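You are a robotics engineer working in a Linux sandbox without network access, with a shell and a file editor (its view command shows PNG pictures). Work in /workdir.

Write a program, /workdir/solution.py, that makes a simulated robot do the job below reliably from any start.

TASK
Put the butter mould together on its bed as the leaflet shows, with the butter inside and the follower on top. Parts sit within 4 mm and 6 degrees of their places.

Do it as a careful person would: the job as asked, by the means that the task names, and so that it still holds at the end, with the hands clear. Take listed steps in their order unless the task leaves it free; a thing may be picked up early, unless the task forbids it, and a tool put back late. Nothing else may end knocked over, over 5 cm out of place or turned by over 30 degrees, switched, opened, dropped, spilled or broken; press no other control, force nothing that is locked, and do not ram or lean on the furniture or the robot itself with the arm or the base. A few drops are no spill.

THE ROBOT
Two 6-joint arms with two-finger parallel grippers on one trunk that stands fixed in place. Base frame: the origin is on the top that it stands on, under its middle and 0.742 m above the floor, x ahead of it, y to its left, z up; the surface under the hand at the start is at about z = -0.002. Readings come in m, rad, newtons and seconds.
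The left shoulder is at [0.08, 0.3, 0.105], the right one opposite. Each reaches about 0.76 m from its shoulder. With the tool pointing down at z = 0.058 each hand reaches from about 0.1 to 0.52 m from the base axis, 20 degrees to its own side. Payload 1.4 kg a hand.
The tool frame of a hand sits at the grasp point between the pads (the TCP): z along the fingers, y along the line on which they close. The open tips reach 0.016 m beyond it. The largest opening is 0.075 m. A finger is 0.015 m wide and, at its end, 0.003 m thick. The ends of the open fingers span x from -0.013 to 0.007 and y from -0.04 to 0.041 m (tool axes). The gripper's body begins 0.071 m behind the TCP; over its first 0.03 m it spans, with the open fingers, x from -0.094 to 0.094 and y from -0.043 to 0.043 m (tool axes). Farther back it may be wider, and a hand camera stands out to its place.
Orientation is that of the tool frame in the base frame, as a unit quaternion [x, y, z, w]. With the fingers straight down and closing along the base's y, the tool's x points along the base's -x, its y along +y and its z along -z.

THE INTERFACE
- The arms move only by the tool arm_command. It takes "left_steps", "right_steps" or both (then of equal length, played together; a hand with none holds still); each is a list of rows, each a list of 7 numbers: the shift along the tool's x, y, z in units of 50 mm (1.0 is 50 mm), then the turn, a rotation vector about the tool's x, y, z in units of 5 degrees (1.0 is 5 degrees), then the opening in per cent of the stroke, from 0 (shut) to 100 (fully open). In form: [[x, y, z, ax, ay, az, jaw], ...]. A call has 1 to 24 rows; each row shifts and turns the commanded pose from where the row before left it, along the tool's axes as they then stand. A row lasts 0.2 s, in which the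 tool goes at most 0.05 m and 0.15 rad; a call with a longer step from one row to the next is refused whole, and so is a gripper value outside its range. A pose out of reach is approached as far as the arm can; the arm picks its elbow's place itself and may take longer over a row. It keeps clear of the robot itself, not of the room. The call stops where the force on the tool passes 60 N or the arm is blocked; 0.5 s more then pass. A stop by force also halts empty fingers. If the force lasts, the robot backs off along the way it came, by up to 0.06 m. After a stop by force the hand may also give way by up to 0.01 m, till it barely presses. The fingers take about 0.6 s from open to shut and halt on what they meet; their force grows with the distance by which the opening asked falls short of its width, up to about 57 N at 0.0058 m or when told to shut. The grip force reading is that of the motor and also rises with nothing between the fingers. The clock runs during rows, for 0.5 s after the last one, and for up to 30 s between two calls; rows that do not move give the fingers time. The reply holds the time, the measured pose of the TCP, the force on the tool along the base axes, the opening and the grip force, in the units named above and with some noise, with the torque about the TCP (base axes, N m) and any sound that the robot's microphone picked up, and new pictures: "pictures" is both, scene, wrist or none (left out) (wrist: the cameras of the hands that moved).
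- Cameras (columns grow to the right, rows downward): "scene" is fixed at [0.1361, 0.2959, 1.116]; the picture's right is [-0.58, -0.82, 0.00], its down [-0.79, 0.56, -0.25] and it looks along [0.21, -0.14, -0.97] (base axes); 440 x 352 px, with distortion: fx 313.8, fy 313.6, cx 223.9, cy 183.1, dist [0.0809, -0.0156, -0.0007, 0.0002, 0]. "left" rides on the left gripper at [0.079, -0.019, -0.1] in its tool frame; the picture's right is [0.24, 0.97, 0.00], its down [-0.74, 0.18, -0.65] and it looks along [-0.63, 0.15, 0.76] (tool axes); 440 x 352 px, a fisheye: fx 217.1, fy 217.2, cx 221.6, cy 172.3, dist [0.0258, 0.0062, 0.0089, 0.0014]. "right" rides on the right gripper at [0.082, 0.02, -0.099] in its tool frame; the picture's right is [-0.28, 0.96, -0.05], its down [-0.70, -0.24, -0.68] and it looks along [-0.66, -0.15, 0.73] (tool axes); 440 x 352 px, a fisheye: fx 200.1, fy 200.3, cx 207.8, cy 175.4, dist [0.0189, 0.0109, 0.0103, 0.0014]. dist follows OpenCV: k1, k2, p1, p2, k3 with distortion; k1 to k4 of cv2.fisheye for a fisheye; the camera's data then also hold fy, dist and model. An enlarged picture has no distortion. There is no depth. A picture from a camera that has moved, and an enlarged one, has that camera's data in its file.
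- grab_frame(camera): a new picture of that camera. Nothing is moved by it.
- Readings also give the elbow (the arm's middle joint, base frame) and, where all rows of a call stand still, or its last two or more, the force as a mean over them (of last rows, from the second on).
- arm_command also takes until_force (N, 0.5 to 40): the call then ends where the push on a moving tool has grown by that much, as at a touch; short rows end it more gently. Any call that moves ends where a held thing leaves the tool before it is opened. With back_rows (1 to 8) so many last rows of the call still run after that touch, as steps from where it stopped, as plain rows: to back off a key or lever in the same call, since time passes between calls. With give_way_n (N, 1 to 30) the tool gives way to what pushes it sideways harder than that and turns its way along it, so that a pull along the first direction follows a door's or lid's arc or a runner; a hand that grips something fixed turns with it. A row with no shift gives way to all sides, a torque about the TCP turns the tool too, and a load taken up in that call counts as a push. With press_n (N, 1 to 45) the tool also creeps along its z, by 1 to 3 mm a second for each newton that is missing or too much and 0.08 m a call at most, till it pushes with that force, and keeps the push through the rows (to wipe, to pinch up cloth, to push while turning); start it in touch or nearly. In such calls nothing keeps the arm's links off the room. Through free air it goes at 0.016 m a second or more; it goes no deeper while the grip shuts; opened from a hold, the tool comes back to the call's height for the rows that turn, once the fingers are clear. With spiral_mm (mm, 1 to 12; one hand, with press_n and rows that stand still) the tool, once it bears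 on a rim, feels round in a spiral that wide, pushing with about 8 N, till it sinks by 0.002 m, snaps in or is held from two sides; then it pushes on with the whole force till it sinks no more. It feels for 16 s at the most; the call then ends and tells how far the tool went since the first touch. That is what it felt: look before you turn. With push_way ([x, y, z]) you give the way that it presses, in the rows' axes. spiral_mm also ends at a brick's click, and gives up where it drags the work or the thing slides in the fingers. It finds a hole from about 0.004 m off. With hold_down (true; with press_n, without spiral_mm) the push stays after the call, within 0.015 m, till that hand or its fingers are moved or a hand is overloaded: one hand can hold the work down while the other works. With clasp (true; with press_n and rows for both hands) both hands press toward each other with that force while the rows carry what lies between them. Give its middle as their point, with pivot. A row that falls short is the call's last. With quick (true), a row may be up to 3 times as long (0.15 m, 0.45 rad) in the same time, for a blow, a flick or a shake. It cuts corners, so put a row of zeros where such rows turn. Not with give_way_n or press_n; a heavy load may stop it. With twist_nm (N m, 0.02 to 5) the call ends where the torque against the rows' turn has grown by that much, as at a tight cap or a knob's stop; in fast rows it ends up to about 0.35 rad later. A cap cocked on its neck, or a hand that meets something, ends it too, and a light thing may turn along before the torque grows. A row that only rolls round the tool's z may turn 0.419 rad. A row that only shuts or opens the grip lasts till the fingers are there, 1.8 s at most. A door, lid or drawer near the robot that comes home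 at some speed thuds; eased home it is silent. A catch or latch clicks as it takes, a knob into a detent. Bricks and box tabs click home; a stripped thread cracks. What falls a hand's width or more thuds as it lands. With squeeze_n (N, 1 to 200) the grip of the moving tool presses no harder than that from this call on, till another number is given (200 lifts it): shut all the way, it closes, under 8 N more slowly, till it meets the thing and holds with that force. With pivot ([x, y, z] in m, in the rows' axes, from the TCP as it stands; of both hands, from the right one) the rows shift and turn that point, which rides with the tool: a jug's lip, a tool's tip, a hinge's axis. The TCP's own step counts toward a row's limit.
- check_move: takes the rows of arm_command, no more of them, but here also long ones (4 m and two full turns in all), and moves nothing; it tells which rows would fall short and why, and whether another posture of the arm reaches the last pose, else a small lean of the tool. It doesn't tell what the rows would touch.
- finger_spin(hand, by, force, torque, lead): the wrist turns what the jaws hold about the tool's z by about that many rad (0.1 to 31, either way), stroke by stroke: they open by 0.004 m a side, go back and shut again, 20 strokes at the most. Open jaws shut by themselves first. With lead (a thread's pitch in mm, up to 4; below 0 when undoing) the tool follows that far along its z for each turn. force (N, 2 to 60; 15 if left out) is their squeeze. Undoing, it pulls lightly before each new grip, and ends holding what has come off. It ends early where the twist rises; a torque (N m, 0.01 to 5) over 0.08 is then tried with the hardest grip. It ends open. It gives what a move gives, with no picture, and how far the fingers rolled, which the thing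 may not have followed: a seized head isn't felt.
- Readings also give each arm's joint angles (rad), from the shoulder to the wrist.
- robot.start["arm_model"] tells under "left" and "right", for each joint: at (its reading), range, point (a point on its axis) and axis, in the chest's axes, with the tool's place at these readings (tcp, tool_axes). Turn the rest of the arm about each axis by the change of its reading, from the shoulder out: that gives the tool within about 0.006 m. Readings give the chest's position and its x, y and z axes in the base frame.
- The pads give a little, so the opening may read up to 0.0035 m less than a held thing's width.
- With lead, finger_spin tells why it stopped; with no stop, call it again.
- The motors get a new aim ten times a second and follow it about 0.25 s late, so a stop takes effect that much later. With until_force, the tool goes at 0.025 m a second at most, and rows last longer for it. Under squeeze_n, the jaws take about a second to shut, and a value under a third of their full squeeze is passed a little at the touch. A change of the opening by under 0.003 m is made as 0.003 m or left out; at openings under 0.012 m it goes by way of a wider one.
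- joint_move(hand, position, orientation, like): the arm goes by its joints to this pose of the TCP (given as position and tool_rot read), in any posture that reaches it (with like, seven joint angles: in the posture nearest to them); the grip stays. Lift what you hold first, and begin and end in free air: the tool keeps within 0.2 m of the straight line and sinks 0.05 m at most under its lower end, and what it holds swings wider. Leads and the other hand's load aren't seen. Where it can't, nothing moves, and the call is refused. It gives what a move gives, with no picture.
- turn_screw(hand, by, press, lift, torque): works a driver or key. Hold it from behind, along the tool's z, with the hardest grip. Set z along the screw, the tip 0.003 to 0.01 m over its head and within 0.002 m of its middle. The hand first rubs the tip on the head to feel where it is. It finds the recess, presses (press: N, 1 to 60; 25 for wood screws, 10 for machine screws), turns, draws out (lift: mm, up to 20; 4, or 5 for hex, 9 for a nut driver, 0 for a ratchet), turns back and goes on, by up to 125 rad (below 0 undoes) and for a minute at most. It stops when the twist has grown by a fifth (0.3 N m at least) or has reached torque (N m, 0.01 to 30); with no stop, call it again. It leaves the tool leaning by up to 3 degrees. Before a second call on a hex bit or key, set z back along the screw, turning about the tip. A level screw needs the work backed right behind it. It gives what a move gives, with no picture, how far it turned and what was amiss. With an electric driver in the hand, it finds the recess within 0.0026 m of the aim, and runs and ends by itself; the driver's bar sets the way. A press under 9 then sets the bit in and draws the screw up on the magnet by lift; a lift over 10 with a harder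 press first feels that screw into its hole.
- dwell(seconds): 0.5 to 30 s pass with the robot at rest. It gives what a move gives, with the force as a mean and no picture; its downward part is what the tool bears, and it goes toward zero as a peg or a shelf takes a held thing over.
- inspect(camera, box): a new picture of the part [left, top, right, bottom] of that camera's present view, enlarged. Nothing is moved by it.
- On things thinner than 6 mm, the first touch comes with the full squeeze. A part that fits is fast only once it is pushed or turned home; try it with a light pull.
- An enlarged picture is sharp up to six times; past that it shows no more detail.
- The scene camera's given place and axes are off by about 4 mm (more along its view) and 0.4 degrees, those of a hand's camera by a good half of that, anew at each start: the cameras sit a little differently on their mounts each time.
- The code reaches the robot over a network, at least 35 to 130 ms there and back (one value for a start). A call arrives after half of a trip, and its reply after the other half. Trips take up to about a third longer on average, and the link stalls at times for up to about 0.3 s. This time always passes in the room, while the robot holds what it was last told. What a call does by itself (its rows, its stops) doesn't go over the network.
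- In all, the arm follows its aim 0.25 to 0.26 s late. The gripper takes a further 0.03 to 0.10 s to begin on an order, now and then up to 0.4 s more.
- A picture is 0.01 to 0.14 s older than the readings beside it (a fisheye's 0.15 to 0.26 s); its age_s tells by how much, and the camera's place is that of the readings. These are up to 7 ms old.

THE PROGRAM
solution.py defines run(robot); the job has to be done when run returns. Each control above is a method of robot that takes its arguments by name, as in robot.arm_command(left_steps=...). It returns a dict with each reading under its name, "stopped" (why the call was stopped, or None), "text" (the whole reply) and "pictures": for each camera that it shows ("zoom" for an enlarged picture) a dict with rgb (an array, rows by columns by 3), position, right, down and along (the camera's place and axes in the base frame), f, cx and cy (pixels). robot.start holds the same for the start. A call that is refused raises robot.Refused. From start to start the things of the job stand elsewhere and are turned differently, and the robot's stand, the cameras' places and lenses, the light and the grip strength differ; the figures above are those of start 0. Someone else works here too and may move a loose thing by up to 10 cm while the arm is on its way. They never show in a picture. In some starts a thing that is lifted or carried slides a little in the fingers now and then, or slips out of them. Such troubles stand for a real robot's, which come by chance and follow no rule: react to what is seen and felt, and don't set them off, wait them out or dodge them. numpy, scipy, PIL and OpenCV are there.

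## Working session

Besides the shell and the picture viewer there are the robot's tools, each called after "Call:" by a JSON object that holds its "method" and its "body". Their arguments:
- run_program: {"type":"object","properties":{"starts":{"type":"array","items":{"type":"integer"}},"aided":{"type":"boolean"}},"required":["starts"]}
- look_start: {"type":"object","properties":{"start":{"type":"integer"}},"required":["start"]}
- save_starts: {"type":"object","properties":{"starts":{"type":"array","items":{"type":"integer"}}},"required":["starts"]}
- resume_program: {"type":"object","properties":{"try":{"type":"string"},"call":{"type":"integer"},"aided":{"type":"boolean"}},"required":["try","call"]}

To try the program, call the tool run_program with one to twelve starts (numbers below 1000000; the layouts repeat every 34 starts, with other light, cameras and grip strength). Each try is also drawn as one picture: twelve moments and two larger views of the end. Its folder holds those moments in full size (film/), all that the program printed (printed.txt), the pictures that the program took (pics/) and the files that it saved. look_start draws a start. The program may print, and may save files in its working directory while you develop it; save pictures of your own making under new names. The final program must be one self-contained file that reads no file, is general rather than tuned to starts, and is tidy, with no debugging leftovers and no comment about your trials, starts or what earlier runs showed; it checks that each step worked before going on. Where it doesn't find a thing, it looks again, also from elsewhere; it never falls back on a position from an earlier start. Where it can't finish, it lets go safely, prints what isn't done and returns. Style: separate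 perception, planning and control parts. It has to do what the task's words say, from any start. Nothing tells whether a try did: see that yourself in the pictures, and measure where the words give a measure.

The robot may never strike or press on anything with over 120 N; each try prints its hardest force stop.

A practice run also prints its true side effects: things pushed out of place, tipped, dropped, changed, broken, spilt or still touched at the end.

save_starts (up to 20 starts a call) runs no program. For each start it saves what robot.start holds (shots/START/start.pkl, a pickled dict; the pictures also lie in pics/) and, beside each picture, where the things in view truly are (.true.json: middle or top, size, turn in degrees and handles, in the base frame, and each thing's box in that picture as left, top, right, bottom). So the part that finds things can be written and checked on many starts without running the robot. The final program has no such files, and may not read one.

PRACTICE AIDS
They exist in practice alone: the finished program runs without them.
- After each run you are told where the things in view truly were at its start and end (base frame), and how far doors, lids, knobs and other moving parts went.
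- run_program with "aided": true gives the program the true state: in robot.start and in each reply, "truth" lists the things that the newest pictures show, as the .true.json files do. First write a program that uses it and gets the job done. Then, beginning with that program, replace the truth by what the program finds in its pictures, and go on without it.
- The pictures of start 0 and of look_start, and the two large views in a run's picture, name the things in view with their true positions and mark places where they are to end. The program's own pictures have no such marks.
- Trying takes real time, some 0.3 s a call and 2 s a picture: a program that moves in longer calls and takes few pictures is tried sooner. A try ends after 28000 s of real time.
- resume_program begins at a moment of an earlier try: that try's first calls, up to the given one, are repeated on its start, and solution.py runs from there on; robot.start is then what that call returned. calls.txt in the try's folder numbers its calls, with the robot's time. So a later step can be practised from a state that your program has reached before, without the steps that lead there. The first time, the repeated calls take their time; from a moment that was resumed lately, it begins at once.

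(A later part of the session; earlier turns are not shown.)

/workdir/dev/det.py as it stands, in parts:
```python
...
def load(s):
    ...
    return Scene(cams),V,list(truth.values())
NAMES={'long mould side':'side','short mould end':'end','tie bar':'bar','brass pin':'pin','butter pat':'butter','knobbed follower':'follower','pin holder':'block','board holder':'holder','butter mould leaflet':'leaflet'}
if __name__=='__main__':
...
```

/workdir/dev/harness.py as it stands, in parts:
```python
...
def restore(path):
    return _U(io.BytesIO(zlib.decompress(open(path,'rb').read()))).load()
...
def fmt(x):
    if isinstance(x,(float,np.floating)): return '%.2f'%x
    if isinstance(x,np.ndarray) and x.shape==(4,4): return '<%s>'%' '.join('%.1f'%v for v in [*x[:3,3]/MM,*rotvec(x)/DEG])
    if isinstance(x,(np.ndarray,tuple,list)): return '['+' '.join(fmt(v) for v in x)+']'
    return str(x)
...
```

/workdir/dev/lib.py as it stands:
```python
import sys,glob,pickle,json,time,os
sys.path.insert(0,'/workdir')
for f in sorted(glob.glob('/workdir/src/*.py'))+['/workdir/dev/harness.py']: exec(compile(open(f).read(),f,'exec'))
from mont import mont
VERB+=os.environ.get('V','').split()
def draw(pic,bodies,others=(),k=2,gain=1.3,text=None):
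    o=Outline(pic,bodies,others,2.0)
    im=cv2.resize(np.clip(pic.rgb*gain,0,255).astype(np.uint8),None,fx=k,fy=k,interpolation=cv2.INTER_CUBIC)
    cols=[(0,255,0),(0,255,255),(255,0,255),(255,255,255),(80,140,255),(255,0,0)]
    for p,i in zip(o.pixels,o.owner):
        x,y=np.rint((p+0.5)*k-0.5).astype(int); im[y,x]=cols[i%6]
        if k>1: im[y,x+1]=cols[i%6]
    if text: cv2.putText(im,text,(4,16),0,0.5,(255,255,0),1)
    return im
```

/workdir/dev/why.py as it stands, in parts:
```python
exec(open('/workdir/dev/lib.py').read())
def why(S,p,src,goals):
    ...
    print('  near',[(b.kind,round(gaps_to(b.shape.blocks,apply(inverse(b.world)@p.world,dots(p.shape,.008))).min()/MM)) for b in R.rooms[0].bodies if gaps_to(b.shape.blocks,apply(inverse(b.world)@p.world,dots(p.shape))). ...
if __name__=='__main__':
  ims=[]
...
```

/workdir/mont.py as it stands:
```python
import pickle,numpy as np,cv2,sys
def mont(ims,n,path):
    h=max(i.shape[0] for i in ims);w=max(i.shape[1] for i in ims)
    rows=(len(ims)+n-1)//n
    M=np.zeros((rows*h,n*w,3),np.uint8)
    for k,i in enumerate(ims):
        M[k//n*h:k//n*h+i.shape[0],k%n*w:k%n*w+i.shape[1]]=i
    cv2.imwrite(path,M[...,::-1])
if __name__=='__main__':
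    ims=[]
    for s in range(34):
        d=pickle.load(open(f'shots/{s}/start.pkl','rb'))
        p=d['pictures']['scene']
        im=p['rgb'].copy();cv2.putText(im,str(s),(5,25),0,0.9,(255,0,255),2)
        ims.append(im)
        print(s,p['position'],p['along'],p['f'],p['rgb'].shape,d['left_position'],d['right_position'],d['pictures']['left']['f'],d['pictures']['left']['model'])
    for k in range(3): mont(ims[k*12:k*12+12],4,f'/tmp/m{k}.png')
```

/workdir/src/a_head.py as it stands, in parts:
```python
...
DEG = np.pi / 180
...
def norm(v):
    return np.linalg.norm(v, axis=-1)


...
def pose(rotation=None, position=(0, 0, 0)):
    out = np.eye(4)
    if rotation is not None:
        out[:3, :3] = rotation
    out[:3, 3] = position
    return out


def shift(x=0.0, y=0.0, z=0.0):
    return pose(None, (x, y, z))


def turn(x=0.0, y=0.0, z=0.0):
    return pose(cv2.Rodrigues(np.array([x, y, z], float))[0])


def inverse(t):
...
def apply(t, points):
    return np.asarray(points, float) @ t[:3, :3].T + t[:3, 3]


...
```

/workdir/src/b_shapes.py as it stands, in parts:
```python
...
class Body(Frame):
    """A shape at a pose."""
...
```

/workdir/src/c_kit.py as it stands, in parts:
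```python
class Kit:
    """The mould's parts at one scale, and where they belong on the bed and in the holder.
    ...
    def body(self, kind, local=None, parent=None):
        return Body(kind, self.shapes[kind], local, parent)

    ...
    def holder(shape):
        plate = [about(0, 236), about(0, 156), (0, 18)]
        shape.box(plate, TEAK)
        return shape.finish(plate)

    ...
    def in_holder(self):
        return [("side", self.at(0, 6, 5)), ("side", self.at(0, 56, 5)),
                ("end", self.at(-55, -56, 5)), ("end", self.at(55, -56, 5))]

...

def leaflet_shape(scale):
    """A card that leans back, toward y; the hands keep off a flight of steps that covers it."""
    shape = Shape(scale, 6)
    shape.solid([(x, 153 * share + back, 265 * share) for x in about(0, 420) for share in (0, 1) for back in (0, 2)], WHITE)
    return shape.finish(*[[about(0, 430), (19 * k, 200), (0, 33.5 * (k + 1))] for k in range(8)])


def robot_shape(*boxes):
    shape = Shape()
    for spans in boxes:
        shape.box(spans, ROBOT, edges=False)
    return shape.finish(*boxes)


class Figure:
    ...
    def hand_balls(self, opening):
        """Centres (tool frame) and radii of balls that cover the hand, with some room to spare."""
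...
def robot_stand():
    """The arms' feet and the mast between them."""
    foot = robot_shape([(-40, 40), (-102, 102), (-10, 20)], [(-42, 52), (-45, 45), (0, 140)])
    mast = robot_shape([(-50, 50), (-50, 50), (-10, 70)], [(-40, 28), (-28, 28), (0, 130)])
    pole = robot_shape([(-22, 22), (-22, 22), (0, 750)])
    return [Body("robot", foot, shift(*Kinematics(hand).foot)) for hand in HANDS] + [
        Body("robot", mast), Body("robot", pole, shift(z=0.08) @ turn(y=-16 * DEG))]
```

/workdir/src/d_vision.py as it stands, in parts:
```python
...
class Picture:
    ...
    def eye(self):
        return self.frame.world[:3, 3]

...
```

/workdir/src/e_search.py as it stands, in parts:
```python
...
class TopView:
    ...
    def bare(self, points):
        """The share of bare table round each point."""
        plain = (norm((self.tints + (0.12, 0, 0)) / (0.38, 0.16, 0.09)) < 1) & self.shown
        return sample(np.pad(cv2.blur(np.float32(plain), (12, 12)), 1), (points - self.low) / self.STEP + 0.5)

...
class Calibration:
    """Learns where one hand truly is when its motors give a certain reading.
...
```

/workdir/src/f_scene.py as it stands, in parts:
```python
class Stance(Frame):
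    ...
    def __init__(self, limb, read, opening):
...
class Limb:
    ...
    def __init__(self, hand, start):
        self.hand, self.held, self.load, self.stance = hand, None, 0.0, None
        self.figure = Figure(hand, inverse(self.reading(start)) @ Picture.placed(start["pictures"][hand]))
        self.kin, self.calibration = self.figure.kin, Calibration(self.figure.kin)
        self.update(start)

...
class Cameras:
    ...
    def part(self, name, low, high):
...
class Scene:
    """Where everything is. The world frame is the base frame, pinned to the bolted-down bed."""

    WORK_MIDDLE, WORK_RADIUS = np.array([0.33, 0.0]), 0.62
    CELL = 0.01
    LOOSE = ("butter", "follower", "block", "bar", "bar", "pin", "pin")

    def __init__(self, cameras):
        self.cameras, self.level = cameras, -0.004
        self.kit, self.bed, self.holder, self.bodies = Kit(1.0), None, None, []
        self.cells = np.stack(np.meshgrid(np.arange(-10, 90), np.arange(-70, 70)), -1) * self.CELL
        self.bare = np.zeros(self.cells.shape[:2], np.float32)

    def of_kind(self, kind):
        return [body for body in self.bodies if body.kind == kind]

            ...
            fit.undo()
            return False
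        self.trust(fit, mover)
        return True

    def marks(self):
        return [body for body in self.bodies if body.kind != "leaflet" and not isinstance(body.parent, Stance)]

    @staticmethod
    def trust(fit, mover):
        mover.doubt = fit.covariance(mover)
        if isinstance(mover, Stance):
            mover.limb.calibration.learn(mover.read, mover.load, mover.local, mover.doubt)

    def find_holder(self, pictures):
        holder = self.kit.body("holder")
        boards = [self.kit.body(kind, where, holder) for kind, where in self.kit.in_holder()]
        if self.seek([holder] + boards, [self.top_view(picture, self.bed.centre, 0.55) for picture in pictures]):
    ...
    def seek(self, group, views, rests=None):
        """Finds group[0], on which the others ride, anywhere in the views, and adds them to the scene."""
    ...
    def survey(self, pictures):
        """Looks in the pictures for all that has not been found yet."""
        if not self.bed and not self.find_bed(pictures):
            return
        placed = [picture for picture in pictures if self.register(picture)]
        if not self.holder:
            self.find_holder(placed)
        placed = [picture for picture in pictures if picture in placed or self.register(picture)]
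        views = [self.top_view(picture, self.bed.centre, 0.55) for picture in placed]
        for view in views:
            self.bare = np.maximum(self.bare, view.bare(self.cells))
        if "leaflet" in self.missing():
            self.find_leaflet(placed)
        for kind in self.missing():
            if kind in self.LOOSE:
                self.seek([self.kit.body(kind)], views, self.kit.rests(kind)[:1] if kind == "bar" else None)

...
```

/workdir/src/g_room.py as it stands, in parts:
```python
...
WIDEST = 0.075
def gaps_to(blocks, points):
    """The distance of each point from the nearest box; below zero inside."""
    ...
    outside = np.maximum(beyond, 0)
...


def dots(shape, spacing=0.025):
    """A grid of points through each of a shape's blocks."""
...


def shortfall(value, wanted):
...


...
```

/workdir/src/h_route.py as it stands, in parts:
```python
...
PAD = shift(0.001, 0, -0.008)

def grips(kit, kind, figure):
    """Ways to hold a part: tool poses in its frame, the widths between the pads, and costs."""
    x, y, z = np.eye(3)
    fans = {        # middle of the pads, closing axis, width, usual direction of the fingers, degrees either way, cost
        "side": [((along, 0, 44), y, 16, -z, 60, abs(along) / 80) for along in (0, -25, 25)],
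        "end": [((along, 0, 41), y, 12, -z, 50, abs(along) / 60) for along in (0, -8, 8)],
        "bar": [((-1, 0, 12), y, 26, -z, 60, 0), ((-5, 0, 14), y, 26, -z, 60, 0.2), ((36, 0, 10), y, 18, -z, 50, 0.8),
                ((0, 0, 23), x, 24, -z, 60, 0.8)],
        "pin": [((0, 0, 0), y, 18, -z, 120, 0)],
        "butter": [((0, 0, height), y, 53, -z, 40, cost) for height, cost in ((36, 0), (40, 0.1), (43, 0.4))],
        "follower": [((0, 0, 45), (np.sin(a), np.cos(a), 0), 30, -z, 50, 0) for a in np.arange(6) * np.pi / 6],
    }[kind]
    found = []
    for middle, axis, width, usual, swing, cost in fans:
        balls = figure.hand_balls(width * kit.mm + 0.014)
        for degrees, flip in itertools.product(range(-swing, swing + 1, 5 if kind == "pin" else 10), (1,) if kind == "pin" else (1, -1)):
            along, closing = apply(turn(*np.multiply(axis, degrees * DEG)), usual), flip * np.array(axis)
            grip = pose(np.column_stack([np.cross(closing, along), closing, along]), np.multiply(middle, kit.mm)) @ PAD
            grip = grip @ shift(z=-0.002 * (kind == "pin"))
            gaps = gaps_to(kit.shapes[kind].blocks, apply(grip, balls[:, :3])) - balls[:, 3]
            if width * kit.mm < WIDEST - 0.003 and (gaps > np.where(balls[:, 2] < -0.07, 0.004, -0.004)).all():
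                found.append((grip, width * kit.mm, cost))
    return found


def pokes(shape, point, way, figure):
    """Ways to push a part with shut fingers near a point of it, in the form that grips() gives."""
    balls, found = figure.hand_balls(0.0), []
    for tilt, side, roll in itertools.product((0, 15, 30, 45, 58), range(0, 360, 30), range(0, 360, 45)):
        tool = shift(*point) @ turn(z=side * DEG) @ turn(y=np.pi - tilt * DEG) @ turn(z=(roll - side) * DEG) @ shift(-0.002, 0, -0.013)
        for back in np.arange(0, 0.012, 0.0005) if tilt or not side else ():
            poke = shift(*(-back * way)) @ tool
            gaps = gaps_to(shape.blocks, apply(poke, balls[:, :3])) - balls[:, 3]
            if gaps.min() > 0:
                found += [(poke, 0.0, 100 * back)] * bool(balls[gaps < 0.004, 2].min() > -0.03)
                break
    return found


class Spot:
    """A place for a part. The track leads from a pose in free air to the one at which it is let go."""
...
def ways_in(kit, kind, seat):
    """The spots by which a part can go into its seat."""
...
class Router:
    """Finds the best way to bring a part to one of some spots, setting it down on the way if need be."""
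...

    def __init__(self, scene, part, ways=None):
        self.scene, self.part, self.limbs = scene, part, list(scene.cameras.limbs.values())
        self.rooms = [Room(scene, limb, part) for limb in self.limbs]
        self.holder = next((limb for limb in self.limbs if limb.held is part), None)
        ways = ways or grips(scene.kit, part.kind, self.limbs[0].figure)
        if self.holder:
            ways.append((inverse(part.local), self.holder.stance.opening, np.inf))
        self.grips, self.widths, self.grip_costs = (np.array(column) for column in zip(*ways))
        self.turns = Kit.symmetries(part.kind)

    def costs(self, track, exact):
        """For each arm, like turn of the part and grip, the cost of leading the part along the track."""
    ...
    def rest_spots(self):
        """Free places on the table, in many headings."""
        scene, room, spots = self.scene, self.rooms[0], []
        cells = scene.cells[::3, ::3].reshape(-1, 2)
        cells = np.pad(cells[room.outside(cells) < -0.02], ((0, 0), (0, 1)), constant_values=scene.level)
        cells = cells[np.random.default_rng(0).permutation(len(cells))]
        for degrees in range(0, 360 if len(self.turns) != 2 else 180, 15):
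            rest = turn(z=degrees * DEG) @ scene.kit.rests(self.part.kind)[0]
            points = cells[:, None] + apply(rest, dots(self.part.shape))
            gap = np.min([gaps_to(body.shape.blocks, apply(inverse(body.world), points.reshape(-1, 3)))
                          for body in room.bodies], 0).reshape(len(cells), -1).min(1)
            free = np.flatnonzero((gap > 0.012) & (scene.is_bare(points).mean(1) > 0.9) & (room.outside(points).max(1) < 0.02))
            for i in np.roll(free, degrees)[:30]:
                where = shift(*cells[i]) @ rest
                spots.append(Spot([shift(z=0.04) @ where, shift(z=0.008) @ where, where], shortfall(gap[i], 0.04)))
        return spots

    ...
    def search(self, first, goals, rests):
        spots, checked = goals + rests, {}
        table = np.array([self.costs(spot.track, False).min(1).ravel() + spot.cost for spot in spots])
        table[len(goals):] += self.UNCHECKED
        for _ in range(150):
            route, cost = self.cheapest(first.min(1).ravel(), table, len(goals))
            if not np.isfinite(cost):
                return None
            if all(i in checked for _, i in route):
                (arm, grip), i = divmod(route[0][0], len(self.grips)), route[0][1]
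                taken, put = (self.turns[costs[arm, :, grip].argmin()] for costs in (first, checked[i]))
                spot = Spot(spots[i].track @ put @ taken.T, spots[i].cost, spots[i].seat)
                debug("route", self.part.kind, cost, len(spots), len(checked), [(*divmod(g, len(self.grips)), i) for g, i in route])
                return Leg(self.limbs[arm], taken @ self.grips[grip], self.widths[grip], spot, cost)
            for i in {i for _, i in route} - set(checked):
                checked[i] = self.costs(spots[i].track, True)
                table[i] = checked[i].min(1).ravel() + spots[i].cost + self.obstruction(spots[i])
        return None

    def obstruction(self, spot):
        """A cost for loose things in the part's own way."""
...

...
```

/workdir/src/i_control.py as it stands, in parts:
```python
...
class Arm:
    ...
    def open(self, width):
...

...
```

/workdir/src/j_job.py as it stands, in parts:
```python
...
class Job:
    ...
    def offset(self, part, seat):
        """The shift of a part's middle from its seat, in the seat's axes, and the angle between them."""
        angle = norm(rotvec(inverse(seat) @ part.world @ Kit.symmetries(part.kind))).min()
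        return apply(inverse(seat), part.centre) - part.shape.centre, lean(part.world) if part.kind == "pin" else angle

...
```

View /tmp/a.png

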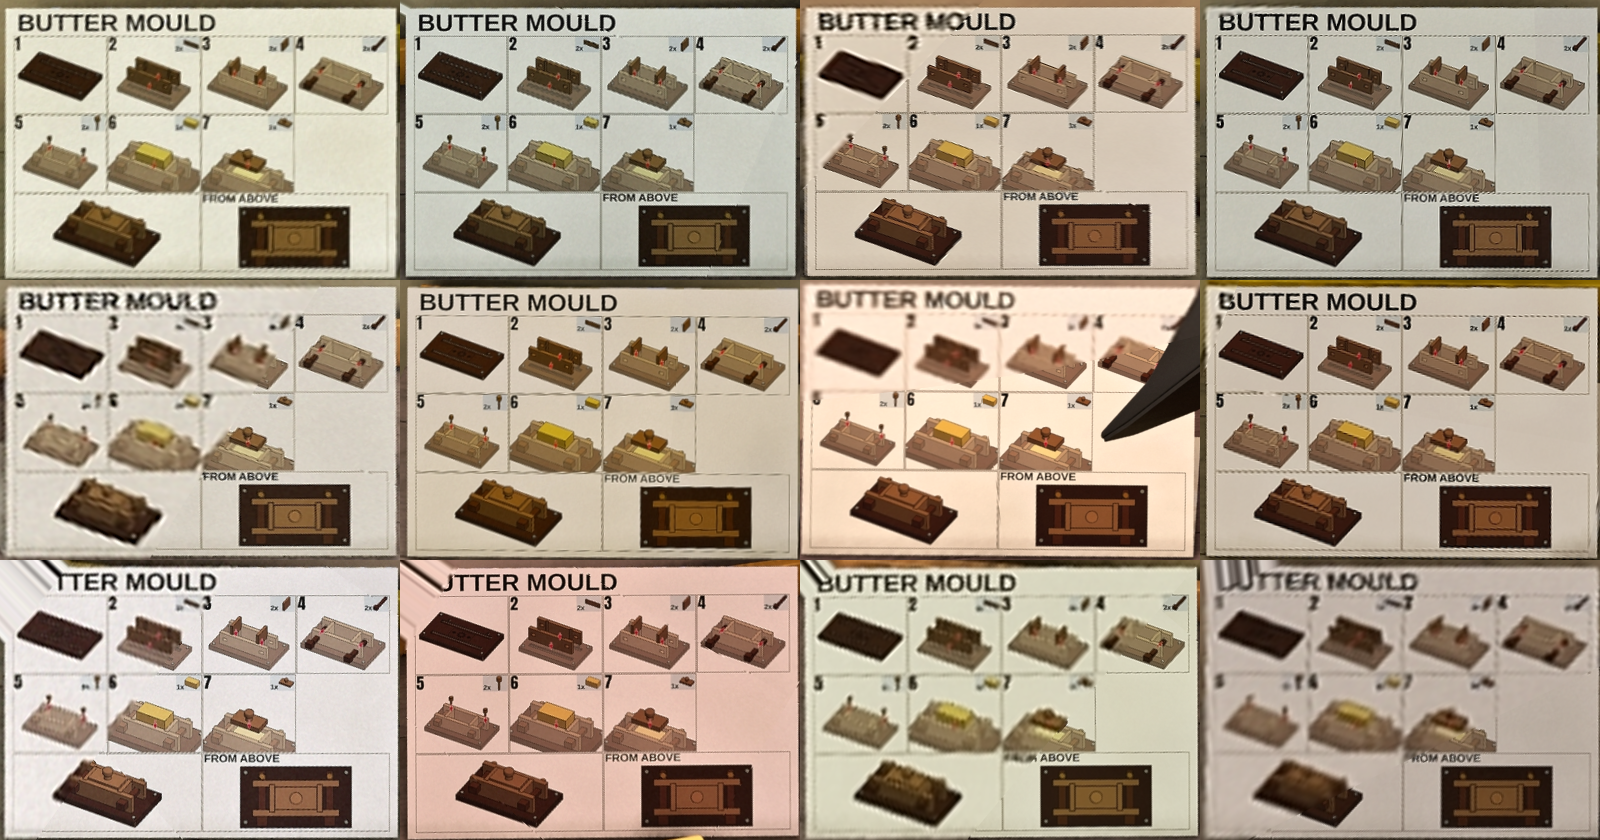

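```bash
cd /workdir && export OMP_NUM_THREADS=1 OPENBLAS_NUM_THREADS=1 && cat > dev/ed.py <<'E'
def sub(f,a,b,n=1):
    f='/workdir/src/'+f if not f.startswith('/') else f
    s=open(f).read();assert s.count(a)>=1,('missing',f,a[:60]);assert n!=1 or s.count(a)==1,('many',f,a[:60]);open(f,'w').write(s.replace(a,b))
def between(f,a,b,new):
    f='/workdir/src/'+f if not f.startswith('/') else f
    s=open(f).read();assert s.count(a)==1,(s.count(a),a);i=s.index(a);j=s.index(b,i+len(a)) if b else len(s);open(f,'w').write(s[:i]+new+s[j:])
E
python - <<'E'
exec(open('/workdir/dev/ed.py').read())
between('c_kit.py','    @staticmethod\n    def symmetries','def leaflet_shape','''    def flips(self, kind):
        """The four half turns, none included, that leave a part's bounding box as it is."""
        middle = shift(*self.shapes[kind].centre)
        return middle @ np.array([turn(*np.pi * axis) for axis in np.eye(4, 3)[::-1]]) @ inverse(middle)

    def symmetries(self, kind):
        if kind == "pin":
            return np.array([turn(z=k * np.pi / 12) for k in range(24)])
        return self.flips(kind)[:dict(side=1, bar=1, follower=2).get(kind, 4)]

    def lying(self, kind, x=0.0, y=0.0):
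        """A thing turned by so many degrees about its x axis and then the y axis, resting on a level top."""
        turned, shape = turn(y=y * DEG) @ turn(x=x * DEG), self.shapes[kind]
        return shift(*-apply(turned, shape.centre)[:2], -apply(turned, shape.corners)[:, 2].min()) @ turned

    def rests(self, kind, fallen=False):
        """The ways in which a thing is laid out, the usual one first, and those in which it may land."""
        laid = dict(pin=[(0, -82.5), (180, 0), (0, -110), (0, -62)], block=[(0, 0), (90, 0), (0, 90)]).get(kind, [(0, 0)])
        landed = dict(side=[(90, 0), (-90, 0)], end=[(90, 0), (0, 90)], bar=[(90, 2), (-90, 2), (180, 6)],
                      butter=[(90, 0), (0, 90)], follower=[(90, 0), (111, 0), (180, 0)]).get(kind, [])
        return [self.lying(kind, *degrees) for degrees in laid + landed * fallen]

    def stands(self, kind):
        """Ways to set a part down on end, from which it can be gripped across its other faces."""
        return [self.lying(kind, 0, degrees) for degrees in dict(bar=[-90], pin=[], follower=[]).get(kind, [90, -90])]


''')
sub('c_kit.py','''    mast = robot_shape([(-50, 50), (-50, 50), (-10, 70)], [(-40, 28), (-28, 28), (0, 130)])''',
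'''    mast = robot_shape(*[[(-x, x), (-y, y), (-10, 70)] for x, y in ((50, 18), (38, 38), (18, 50))], [(-40, 28), (-28, 28), (0, 130)])''')
between('h_route.py','def grips(','def pokes','''def grips(kit, kind, figure, awkward=False):
    """Ways to hold a part: tool poses in its frame, the widths between the pads, and costs.

    Each fan of grips is given by the middle of the pads, the closing axis, the width along that, the usual
    direction of the fingers, the degrees that they may swing either way about the axis, and a cost.
    The awkward ones are for parts that lie far off, hemmed in or overturned.
    """
    x, y, z = np.eye(3)
    knob = [np.array([np.sin(a), np.cos(a), 0]) for a in np.arange(6) * np.pi / 6]
    fans = {
        "side": [((along, 0, 44), y, 16, -z, 70, abs(along) / 80) for along in (0, -25, 25)],
        "end": [((along, 0, 41), y, 12, -z, 60, abs(along) / 60) for along in (0, -8, 8)],
        "bar": [((-1, 0, 12), y, 26, -z, 60, 0), ((-5, 0, 14), y, 26, -z, 60, 0.2), ((36, 0, 10), y, 18, -z, 50, 0.8),
                ((0, 0, 23), x, 24, -z, 60, 0.8)],
        "pin": [((0, 0, 0), y, 18, -z, 120, 0)],
        "butter": [((0, 0, height), y, 53, -z, 40, cost) for height, cost in ((36, 0), (40, 0.1), (43, 0.4))],
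        "follower": [((0, 0, 45), axis, 30, -z, 60, 0) for axis in knob],
    }[kind] + awkward * {
        "side": [((along, 0, 48), y, 16, -z, 70, 1.5) for along in (-55, 55)] + [((along, 0, 33), z, 66, y, 170, 1) for along in (-40, 40)],
        "end": [((along, 0, 43), y, 12, -z, 70, 1) for along in (-18, 18)] + [((12, 0, 29), z, 58, y, 170, 1)],
        "bar": [((along, 0, 10), y, 18, -z, 60, 1.2) for along in (60, 85)] + [((0, 0, 11), y, 26, z, 60, 1), ((0, 0, 12), z, 24, y, 170, 1)],
        "pin": [((0, 0, -22), z, 60, x, 0, 2), ((0, 0, -24), y, 7, x, 40, 2)],
        "butter": [((along, 0, 28), y, 53, -z, 70, 0.8 + along / 10) for along in (0, 10)] + [((20, 0, 23), z, 46, y, 170, 1.5)],
        "follower": [((0, 0, 45), axis, 30, -z, 120, 1) for axis in knob] + [((0, 0, 9), y, 55.8, z, 170, 1.5)],
    }[kind]
    if awkward and kind in ("side", "end", "butter"):       # a shallow pinch, askew to the faces, reaches farthest
        width, top = np.ptp(kit.shapes[kind].blocks[0, 1:], axis=1) / kit.mm
        for skew in np.array([-19, -10, 10, 19]) * DEG:
            depth, tilted = 12 if kind == "butter" else 9, turn(x=skew)[:3, :3]
            middle = (top - depth - width / 2 * np.tan(abs(skew))) * z + 8 * tilted[:, 2]
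            fans.append((middle, tilted[:, 1], width / np.cos(skew) + depth * np.sin(abs(skew)), -tilted[:, 2], 40, 1 + 7 * abs(skew)))
    found = []
    for middle, axis, width, usual, swing, cost in fans:
        balls = figure.hand_balls(width * kit.mm + 0.014)
        for degrees, flip in itertools.product(range(-swing, swing + 1, 5 if kind == "pin" else 10), (1, -1)):
            along, closing = apply(turn(*axis * degrees * DEG), usual), flip * axis
            grip = pose(np.column_stack([np.cross(closing, along), closing, along]), np.multiply(middle, kit.mm)) @ PAD
            grip = grip @ shift(z=-0.002 if kind == "pin" else -0.003 * (axis is z))
            gaps = gaps_to(kit.shapes[kind].blocks, apply(grip, balls[:, :3])) - balls[:, 3]
            twin = flip < 0 and kind == "pin" and axis is y
            if not twin and width * kit.mm < WIDEST - 0.003 and (gaps > np.where(balls[:, 2] < -0.07, 0.004, -0.004)).all():
                found.append((grip, width * kit.mm, cost))
    return found


''')
sub('h_route.py','''    def __init__(self, scene, part, ways=None):
        self.scene, self.part, self.limbs = scene, part, list(scene.cameras.limbs.values())
''','''    def __init__(self, scene, part, ways, whim=0):
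        """A whim above zero shuffles the costs, so that a route that has failed is not taken again."""
        self.scene, self.part, self.limbs = scene, part, list(scene.cameras.limbs.values())
        self.random, self.whim = np.random.default_rng(whim), min(whim, 3)
''')
sub('h_route.py','''        ways = ways or grips(scene.kit, part.kind, self.limbs[0].figure)
''','')
sub('h_route.py','''        self.turns = Kit.symmetries(part.kind)
''','''        self.grip_costs = self.grip_costs + self.whim * self.random.random(len(ways))
        self.turns = scene.kit.symmetries(part.kind)
''')
sub('h_route.py','''        cells = cells[np.random.default_rng(0).permutation(len(cells))]
        for degrees in range(0, 360 if len(self.turns) != 2 else 180, 15):
            rest = turn(z=degrees * DEG) @ scene.kit.rests(self.part.kind)[0]
''','''        cells, kind = cells[self.random.permutation(len(cells))], self.part.kind
        overturned = abs(self.part.local[1, 2]) > 0.7 if self.holder else (self.part.local @ self.turns)[:, 2, 2].max() < 0.7
        rests = [(scene.kit.rests(kind)[0], 0)] + [(rest, 2) for rest in scene.kit.stands(kind) if overturned or self.whim]
        for degrees, (rest, cost) in itertools.product(range(0, 180 if len(self.turns) in (2, 4) else 360, 15), rests):
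            rest = turn(z=degrees * DEG) @ rest
''')
sub('h_route.py','''where], shortfall(gap[i], 0.04)))''','''where], cost + shortfall(gap[i], 0.04)))''')
sub('h_route.py','''        spots, checked = goals + rests, {}
''','''        spots = [Spot(spot.track, spot.cost + self.whim * self.random.random(), spot.seat) for spot in goals + rests]
        checked = {}
''')
open('/workdir/src/h_route.py','a').write('''

def plan_leg(scene, part, source, goals, whim=0):
    """The first leg toward one of the goals; awkward grips are weighed only where the plain ones do badly."""
    figure, legs = scene.cameras.limbs["left"].figure, []
    for awkward in (False, True):
        leg = Router(scene, part, grips(scene.kit, part.kind, figure, awkward), whim).best(source, goals)
        legs += [leg] * bool(leg)
        if leg and leg.cost < 7:
            break
    return min(legs, key=lambda leg: leg.cost, default=None)
''')
sub('j_job.py','Kit.symmetries','self.scene.kit.symmetries')
sub('f_scene.py','''self.seek([self.kit.body(kind)], views, self.kit.rests(kind)[:1] if kind == "bar" else None)''','''self.seek([self.kit.body(kind)], views)''')
E
cat > dev/syn.py <<'E'
# synthetic scenes for the planner: syn.py seeds...   (layout = seed%34; seeds>=34 shuffle loose things)
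exec(open('/workdir/dev/lib.py').read())
BASE=restore('sv/s131.pkl')[0]
for l in BASE.cameras.limbs.values(): l.calibration=Calibration(l.kin)
def gap(a,b): return min(gaps_to(q.shape.blocks,apply(inverse(q.world)@p.world,dots(p.shape,.012))).min() for p,q in((a,b),(b,a)) if p.kind!='leaflet' and p.kind!='robot')
def synth(seed):
    s=seed%34;T={};r=np.random.default_rng(seed)
    for f in glob.glob(f'shots/{s}/pics/*.true.json')+glob.glob(f'shots/{s+204}/pics/*.true.json'):
        for t in json.load(open(f))['things']:
            if not any(k[0]==t['name'] and norm(np.subtract(k[1],t['centre']))<.01 for k in T): T[t['name'],tuple(t['centre'])]=t
    if not T: return None
    g=lambda n:[t for t in T.values() if t['name']==n]
    S=Scene(BASE.cameras);h=g('board holder')[0];K=S.kit=Kit(h['size'][0]/.236);S.level=h['foot_top_z'][0]
    S.holder=K.body('holder',shift(*h['centre'][:2],S.level)@turn(z=h['yaw']*DEG))
    S.bodies=[S.holder]+[K.body(k,S.holder.local@w) for k,w in K.in_holder()]
    loose=[]
    for n,k in (('tie bar','bar'),('brass pin','pin'),('butter pat','butter'),('knobbed follower','follower'),('pin holder','block')):
        for t in g(n):
            rest=K.rests(k)[int(t['tilt']>150 if k=='pin' else k=='block' and t['tilt']>45)]
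            loose.append(K.body(k,shift(*t['centre'][:2],S.level+.008*(k=='butter'))@turn(z=(t['yaw']+90*(k=='bar'))*DEG)@rest))
    best=(-9,)
    for _ in range(40):
        bed=K.body('bed',S.holder.local@shift(r.normal()*.04,r.uniform(-.23,-.18)*K.scale,22*K.mm)@turn(z=r.normal()*8*DEG))
        v=min(gap(bed,b) for b in loose*(seed<34)+[S.holder]+S.cameras.stand)
        if v>best[0]: best=v,bed
        if v>.008: break
    S.bed=best[1];S.bodies+=[S.bed,Body('leaflet',leaflet_shape(1),S.bed.local@shift(-.39,.25,-22*K.mm))]
    for b in loose:
        w=b.local
        for i in range(300):
            if seed>=34 or i:
                c=apply(w,b.shape.centre);b.local=shift(*(c+np.append(r.normal(size=2)*(.02+i*.0003),0)))@turn(z=r.uniform(0,6.28))@shift(*-c)@w
            if min(gap(b,o) for o in S.bodies+S.cameras.stand)>(.004 if seed>=34 else -.004): break
        S.bodies.append(b)
    y=apply(inverse(S.bed.local),np.pad(S.cells,((0,0),(0,0),(0,1))))[...,1];S.bare[:]=(y>-.24)&(y<.33)
    return S
def lev(p):
    if p.kind=='pin' and abs(p.local[2,2])<.95: p.local=p.local@turn(z=np.arctan2(p.local[2,1],p.local[2,0]))
routes={}
def debug(tag,*a):
    if tag=='route': routes[a[1]]=a[-1]
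def planall(S,o,stop=None):
    t=time.time()
    for kind,seats in S.kit.seats().items():
        seats=[S.bed.local@x for x in seats];parts=S.of_kind(kind)
        while parts and seats:
            goals=[w for x in seats for w in ways_in(S.kit,kind,x)];P=[]
            for p in parts: lev(p);P.append((p,plan_leg(S,p,np.array([shift(z=.035)@p.local,p.local]),goals)))
            p,leg=min(P,key=lambda x:x[1].cost if x[1] else 99);n=len(goals)//len(seats);rt=routes[leg.cost] if leg else None
            if stop==kind and (not leg or leg.cost>9): return p,goals
            o.append('%s %s'%(kind[:3],'%.0f:%s%d'%(leg.cost,''.join('LR'[a] for a,g,i in rt),rt[-1][2]%n) if leg else 'NONE'))
            p.local=seats.pop(rt[-1][2]//n if leg else 0);parts.remove(p)
    print(*o,'%.0fs'%(time.time()-t),flush=True)
def scene_of(a): return restore(f'sv/{a}.pkl')[0] if a[0]=='s' else synth(int(a))
if __name__=='__main__':
    for a in sys.argv[1:]:
        S=scene_of(a)
        if S: planall(S,[a])
E
(python dev/syn.py s104 s107 s112 s121 s126 s132 $(seq 0 12) > /tmp/o1 2>&1 &  python dev/syn.py $(seq 13 33) > /tmp/o2 2>&1; wait); cat /tmp/o1 /tmp/o2
```

```text
s104 sid 1:R1 sid 3:RL0 end 0:R0 end 1:L0 bar 1:L2 bar 1:L0 pin 3:L3 pin 5:RR2 but NONE fol 1:L0 7s
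s107 sid 1:L0 sid 7:LR0 end 0:R0 end 0:L1 bar 1:R0 bar 4:R5 pin 14:RR3 but 4:LR3 fol 0:R0 9s
s112 sid 1:R2 sid 4:RL1 end 0:L0 end 1:L0 bar 1:L2 bar 3:L4 pin 2:R3 pin 5:RL3 but 7:LL3 fol 0:L0 6s
s121 sid 1:L0 sid 6:LL0 end 0:L0 end 1:L0 bar 1:L2 bar 8:RL7 pin 4:L3 pin 5:LL3 but 2:R4 fol 0:L0 14s
s126 sid 3:R0 sid 7:RR0 end 1:R0 end 1:R0 bar 2:R4 bar 5:LR4 pin 5:RR3 pin 5:RR3 fol 0:R0 14s
s132 sid 0:R1 sid 3:RL0 end 0:R2 end 0:R0 bar 3:L4 bar NONE pin 1:R1 but NONE fol 1:L0 5s
0 sid 1:R0 sid 5:RL1 end 1:L0 end 1:L0 bar 2:L4 bar 5:RL4 pin 2:L3 pin 10:LL3 but 2:L4 fol 0:L0 41s
1 sid 3:R0 sid 7:RL1 end 2:L0 end 4:RL0 bar 2:L4 bar 5:RL3 pin 2:L3 pin 5:L3 but 2:L3 fol 0:L0 26s
2 sid 1:R1 sid 3:RL0 end 0:R0 end 1:L0 bar 1:L0 bar 2:L2 pin 3:L3 pin 5:RR1 but 13:RL3 fol 1:L0 8s
3 sid 0:L0 sid 4:RL0 end 0:L1 end 0:L1 bar 4:R4 bar 10:RL7 pin 2:R3 pin 3:R3 but 1:L4 fol 0:L1 8s
4 sid 1:L0 sid 3:RL0 end 0:L0 end 0:L0 bar 2:L4 bar 8:L5 pin 1:R0 pin 8:LL3 but 1:L4 fol 0:L0 12s
5 sid 1:L0 sid 5:LR0 end 0:R0 end 0:L1 bar 1:R0 bar 5:RR5 pin 3:L3 pin 3:R3 but 4:LL3 fol 0:L0 5s
6 sid 1:R0 sid 4:RL1 end 3:L0 end 3:RL0 bar 1:L0 bar 2:L4 pin 3:L3 but 3:L4 fol 0:L0 3s
7 sid 1:R0 sid 5:RL2 end 0:R0 end 0:L1 bar 1:R0 bar 1:L0 pin 5:RL3 pin 5:RL3 but 1:L4 fol 0:L0 6s
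8 sid 0:R2 sid 3:RL1 end 0:L0 end 0:L0 bar 2:R4 bar 2:L4 pin 2:R3 pin NONE but 2:L3 fol 0:L0 31s
9 sid 0:R2 sid 3:RL1 end 0:L0 end 1:L1 bar 2:R4 bar 7:LL5 pin 3:L3 pin 5:L3 but 6:L4 fol 0:L0 9s
11 sid 0:L2 sid 4:LL0 end 0:L0 end 0:L0 bar 1:L0 bar 4:L5 pin 2:L3 but 1:L3 fol 1:L0 3s
12 sid 1:R1 sid 3:RL0 end 3:RL0 end 3:RL0 bar 1:L0 bar 3:L5 pin 2:R0 pin 5:LL3 but 1:L4 fol 0:L0 6s
13 sid 1:R2 sid 4:RL0 end 0:L0 end 1:L0 bar 3:L3 bar 3:L3 pin 2:L3 pin NONE but 2:L3 fol 0:L0 8s
14 sid 0:L0 sid 4:RL0 end 0:L0 end 0:L0 bar 3:L5 bar 28:RL1 pin 2:L3 pin NONE but 1:L3 fol 0:L0 28s
15 sid 1:R1 sid 3:RL0 end 0:R0 end 1:R0 bar 1:L1 bar 5:RL4 pin 3:R3 pin 4:LR0 but 2:L4 fol 0:L2 7s
16 sid 0:R0 sid 3:RR0 end 0:R0 end 0:R0 bar 1:R0 bar 2:R4 pin 2:L3 pin 2:L3 but 1:L4 fol 0:R0 8s
17 sid 1:R1 sid 3:RL0 end 0:L0 end 0:R0 bar 3:L4 bar 30:RL1 pin 3:L3 pin 5:LR1 but 1:L3 fol 0:L0 9s
18 sid 1:R0 sid 4:RL1 end 0:L0 end 0:L0 bar 2:L5 bar 5:RL3 pin 2:R3 pin 5:RL3 but 2:L3 fol 0:L0 8s
19 sid 1:L0 sid 6:LL0 end 0:L0 end 1:L0 bar 1:L2 bar 5:RL4 pin 3:L3 pin 8:LL3 but 4:RL4 fol 0:L0 17s
20 sid 1:R0 sid 6:RR1 end 0:R0 end 0:R0 bar 1:R2 bar 4:R5 pin 3:L3 pin 5:R3 but 2:L4 fol 0:L0 13s
21 sid 1:L0 sid 4:L1 end 0:L0 end 0:L0 bar 1:L0 bar NONE pin 4:R3 pin 3:L3 but 2:L4 fol 0:L3 21s
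Traceback (most recent call last):
  File "/workdir/dev/syn.py", line 57, in <module>
    S=scene_of(a)
  File "/workdir/dev/syn.py", line 54, in scene_of
    def scene_of(a): return restore(f'sv/{a}.pkl')[0] if a[0]=='s' else synth(int(a))
                                                                        ~~~~~^^^^^^^^
  File "/workdir/dev/syn.py", line 13, in synth
    S=Scene(BASE.cameras);h=g('board holder')[0];K=S.kit=Kit(h['size'][0]/.236);S.level=h['foot_top_z'][0]
                            ~~~~~~~~~~~~~~~~~^^^
IndexError: list index out of range
```

```bash
cd /workdir && export OMP_NUM_THREADS=1 OPENBLAS_NUM_THREADS=1 && sed -i "s/    if not T: return None/    if not any(k[0]=='board holder' for k in T): return None/" dev/syn.py && cat > dev/why.py <<'E'
exec(open('/workdir/dev/syn.py').read().split("if __name__")[0])
def top(S,p,text):
    im=np.full((380,440,3),255,np.uint8);f=lambda P:np.int32(np.stack([220-P[...,1]*400,340-P[...,0]*400],-1))
    for u in f(S.cells[S.bare>.6]): cv2.circle(im,tuple(u),1,(215,240,215),-1)
    for b in S.bodies+S.cameras.stand[:3]:
        for k in b.shape.blocks[:1 if b.kind=='leaflet' else 9]: cv2.polylines(im,[cv2.convexHull(f(apply(b.world,list(itertools.product(*k)))))],True,(255,0,0) if b is p else (0,0,255) if b.kind=='robot' else (0,0,0))
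    cv2.putText(im,text,(4,16),0,.5,(200,0,200));return im
ims=[]
for a in sys.argv[1:]:
    s,k=a.split(':');S=scene_of(s);r=planall(S,[s],k)
    if not r: continue
    p,goals=r;src=np.array([shift(z=.035)@p.local,p.local])
    R=Router(S,p,grips(S.kit,k,S.cameras.limbs['left'].figure,True));f=lambda c:'%d/%s'%(np.isfinite(c).sum(),fmt(c.min((1,2))))
    G=np.array([R.costs(g.track,True).min((1,2))+R.obstruction(g)+g.cost for g in goals]);G0=np.array([R.costs(g.track,False).min((1,2))+g.cost for g in goals])
    print(a,'src',f(R.costs(src,False)),f(R.costs(src,True)),'goals',fmt(G0.min(0)),fmt(G.min(0)),'rests',len(R.rest_spots()));ims.append(top(S,p,a))
mont(ims,4,'/tmp/a.png')
E
python dev/why.py s104:butter s132:butter s132:bar s107:pin 8:pin 13:pin 14:bar 14:pin 17:bar 21:bar 3:bar 0:pin
```

```text
s104:butter src 9/[1.91 0.81] 0/[inf inf] goals [0.10 0.23] [0.99 1.17] rests 337
s132:butter src 16/[inf 0.33] 0/[inf inf] goals [0.04 0.04] [0.89 0.88] rests 125
s132:bar src 109/[0.00 0.00] 0/[inf inf] goals [0.09 0.20] [0.21 3.21] rests 284
s107:pin src 421/[0.00 0.00] 4/[inf 8.92] goals [0.02 0.02] [1.24 1.23] rests 717
8:pin src 388/[0.00 0.06] 7/[7.21 7.19] goals [0.02 0.43] [1.35 2.53] rests 720
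13:pin src 395/[0.00 0.06] 0/[inf inf] goals [0.05 1.06] [1.27 3.93] rests 720
14:bar src 46/[0.23 0.02] 37/[0.23 0.02] goals [0.00 inf] [25.31 inf] rests 720
14:pin src 489/[0.00 0.06] 3/[4.13 inf] goals [0.16 inf] [1.45 inf] rests 720
17:bar src 42/[0.87 0.00] 23/[inf 0.19] goals [0.03 1.14] [25.25 inf] rests 457
21:bar src 97/[0.00 0.00] 63/[0.00 0.02] goals [0.00 0.34] [inf inf] rests 720
3:bar src 49/[0.14 0.00] 36/[0.50 0.02] goals [0.00 0.02] [6.34 10.08] rests 543
0:pin src 318/[0.00 0.39] 13/[5.23 8.45] goals [0.02 0.27] [1.26 2.28] rests 720
```

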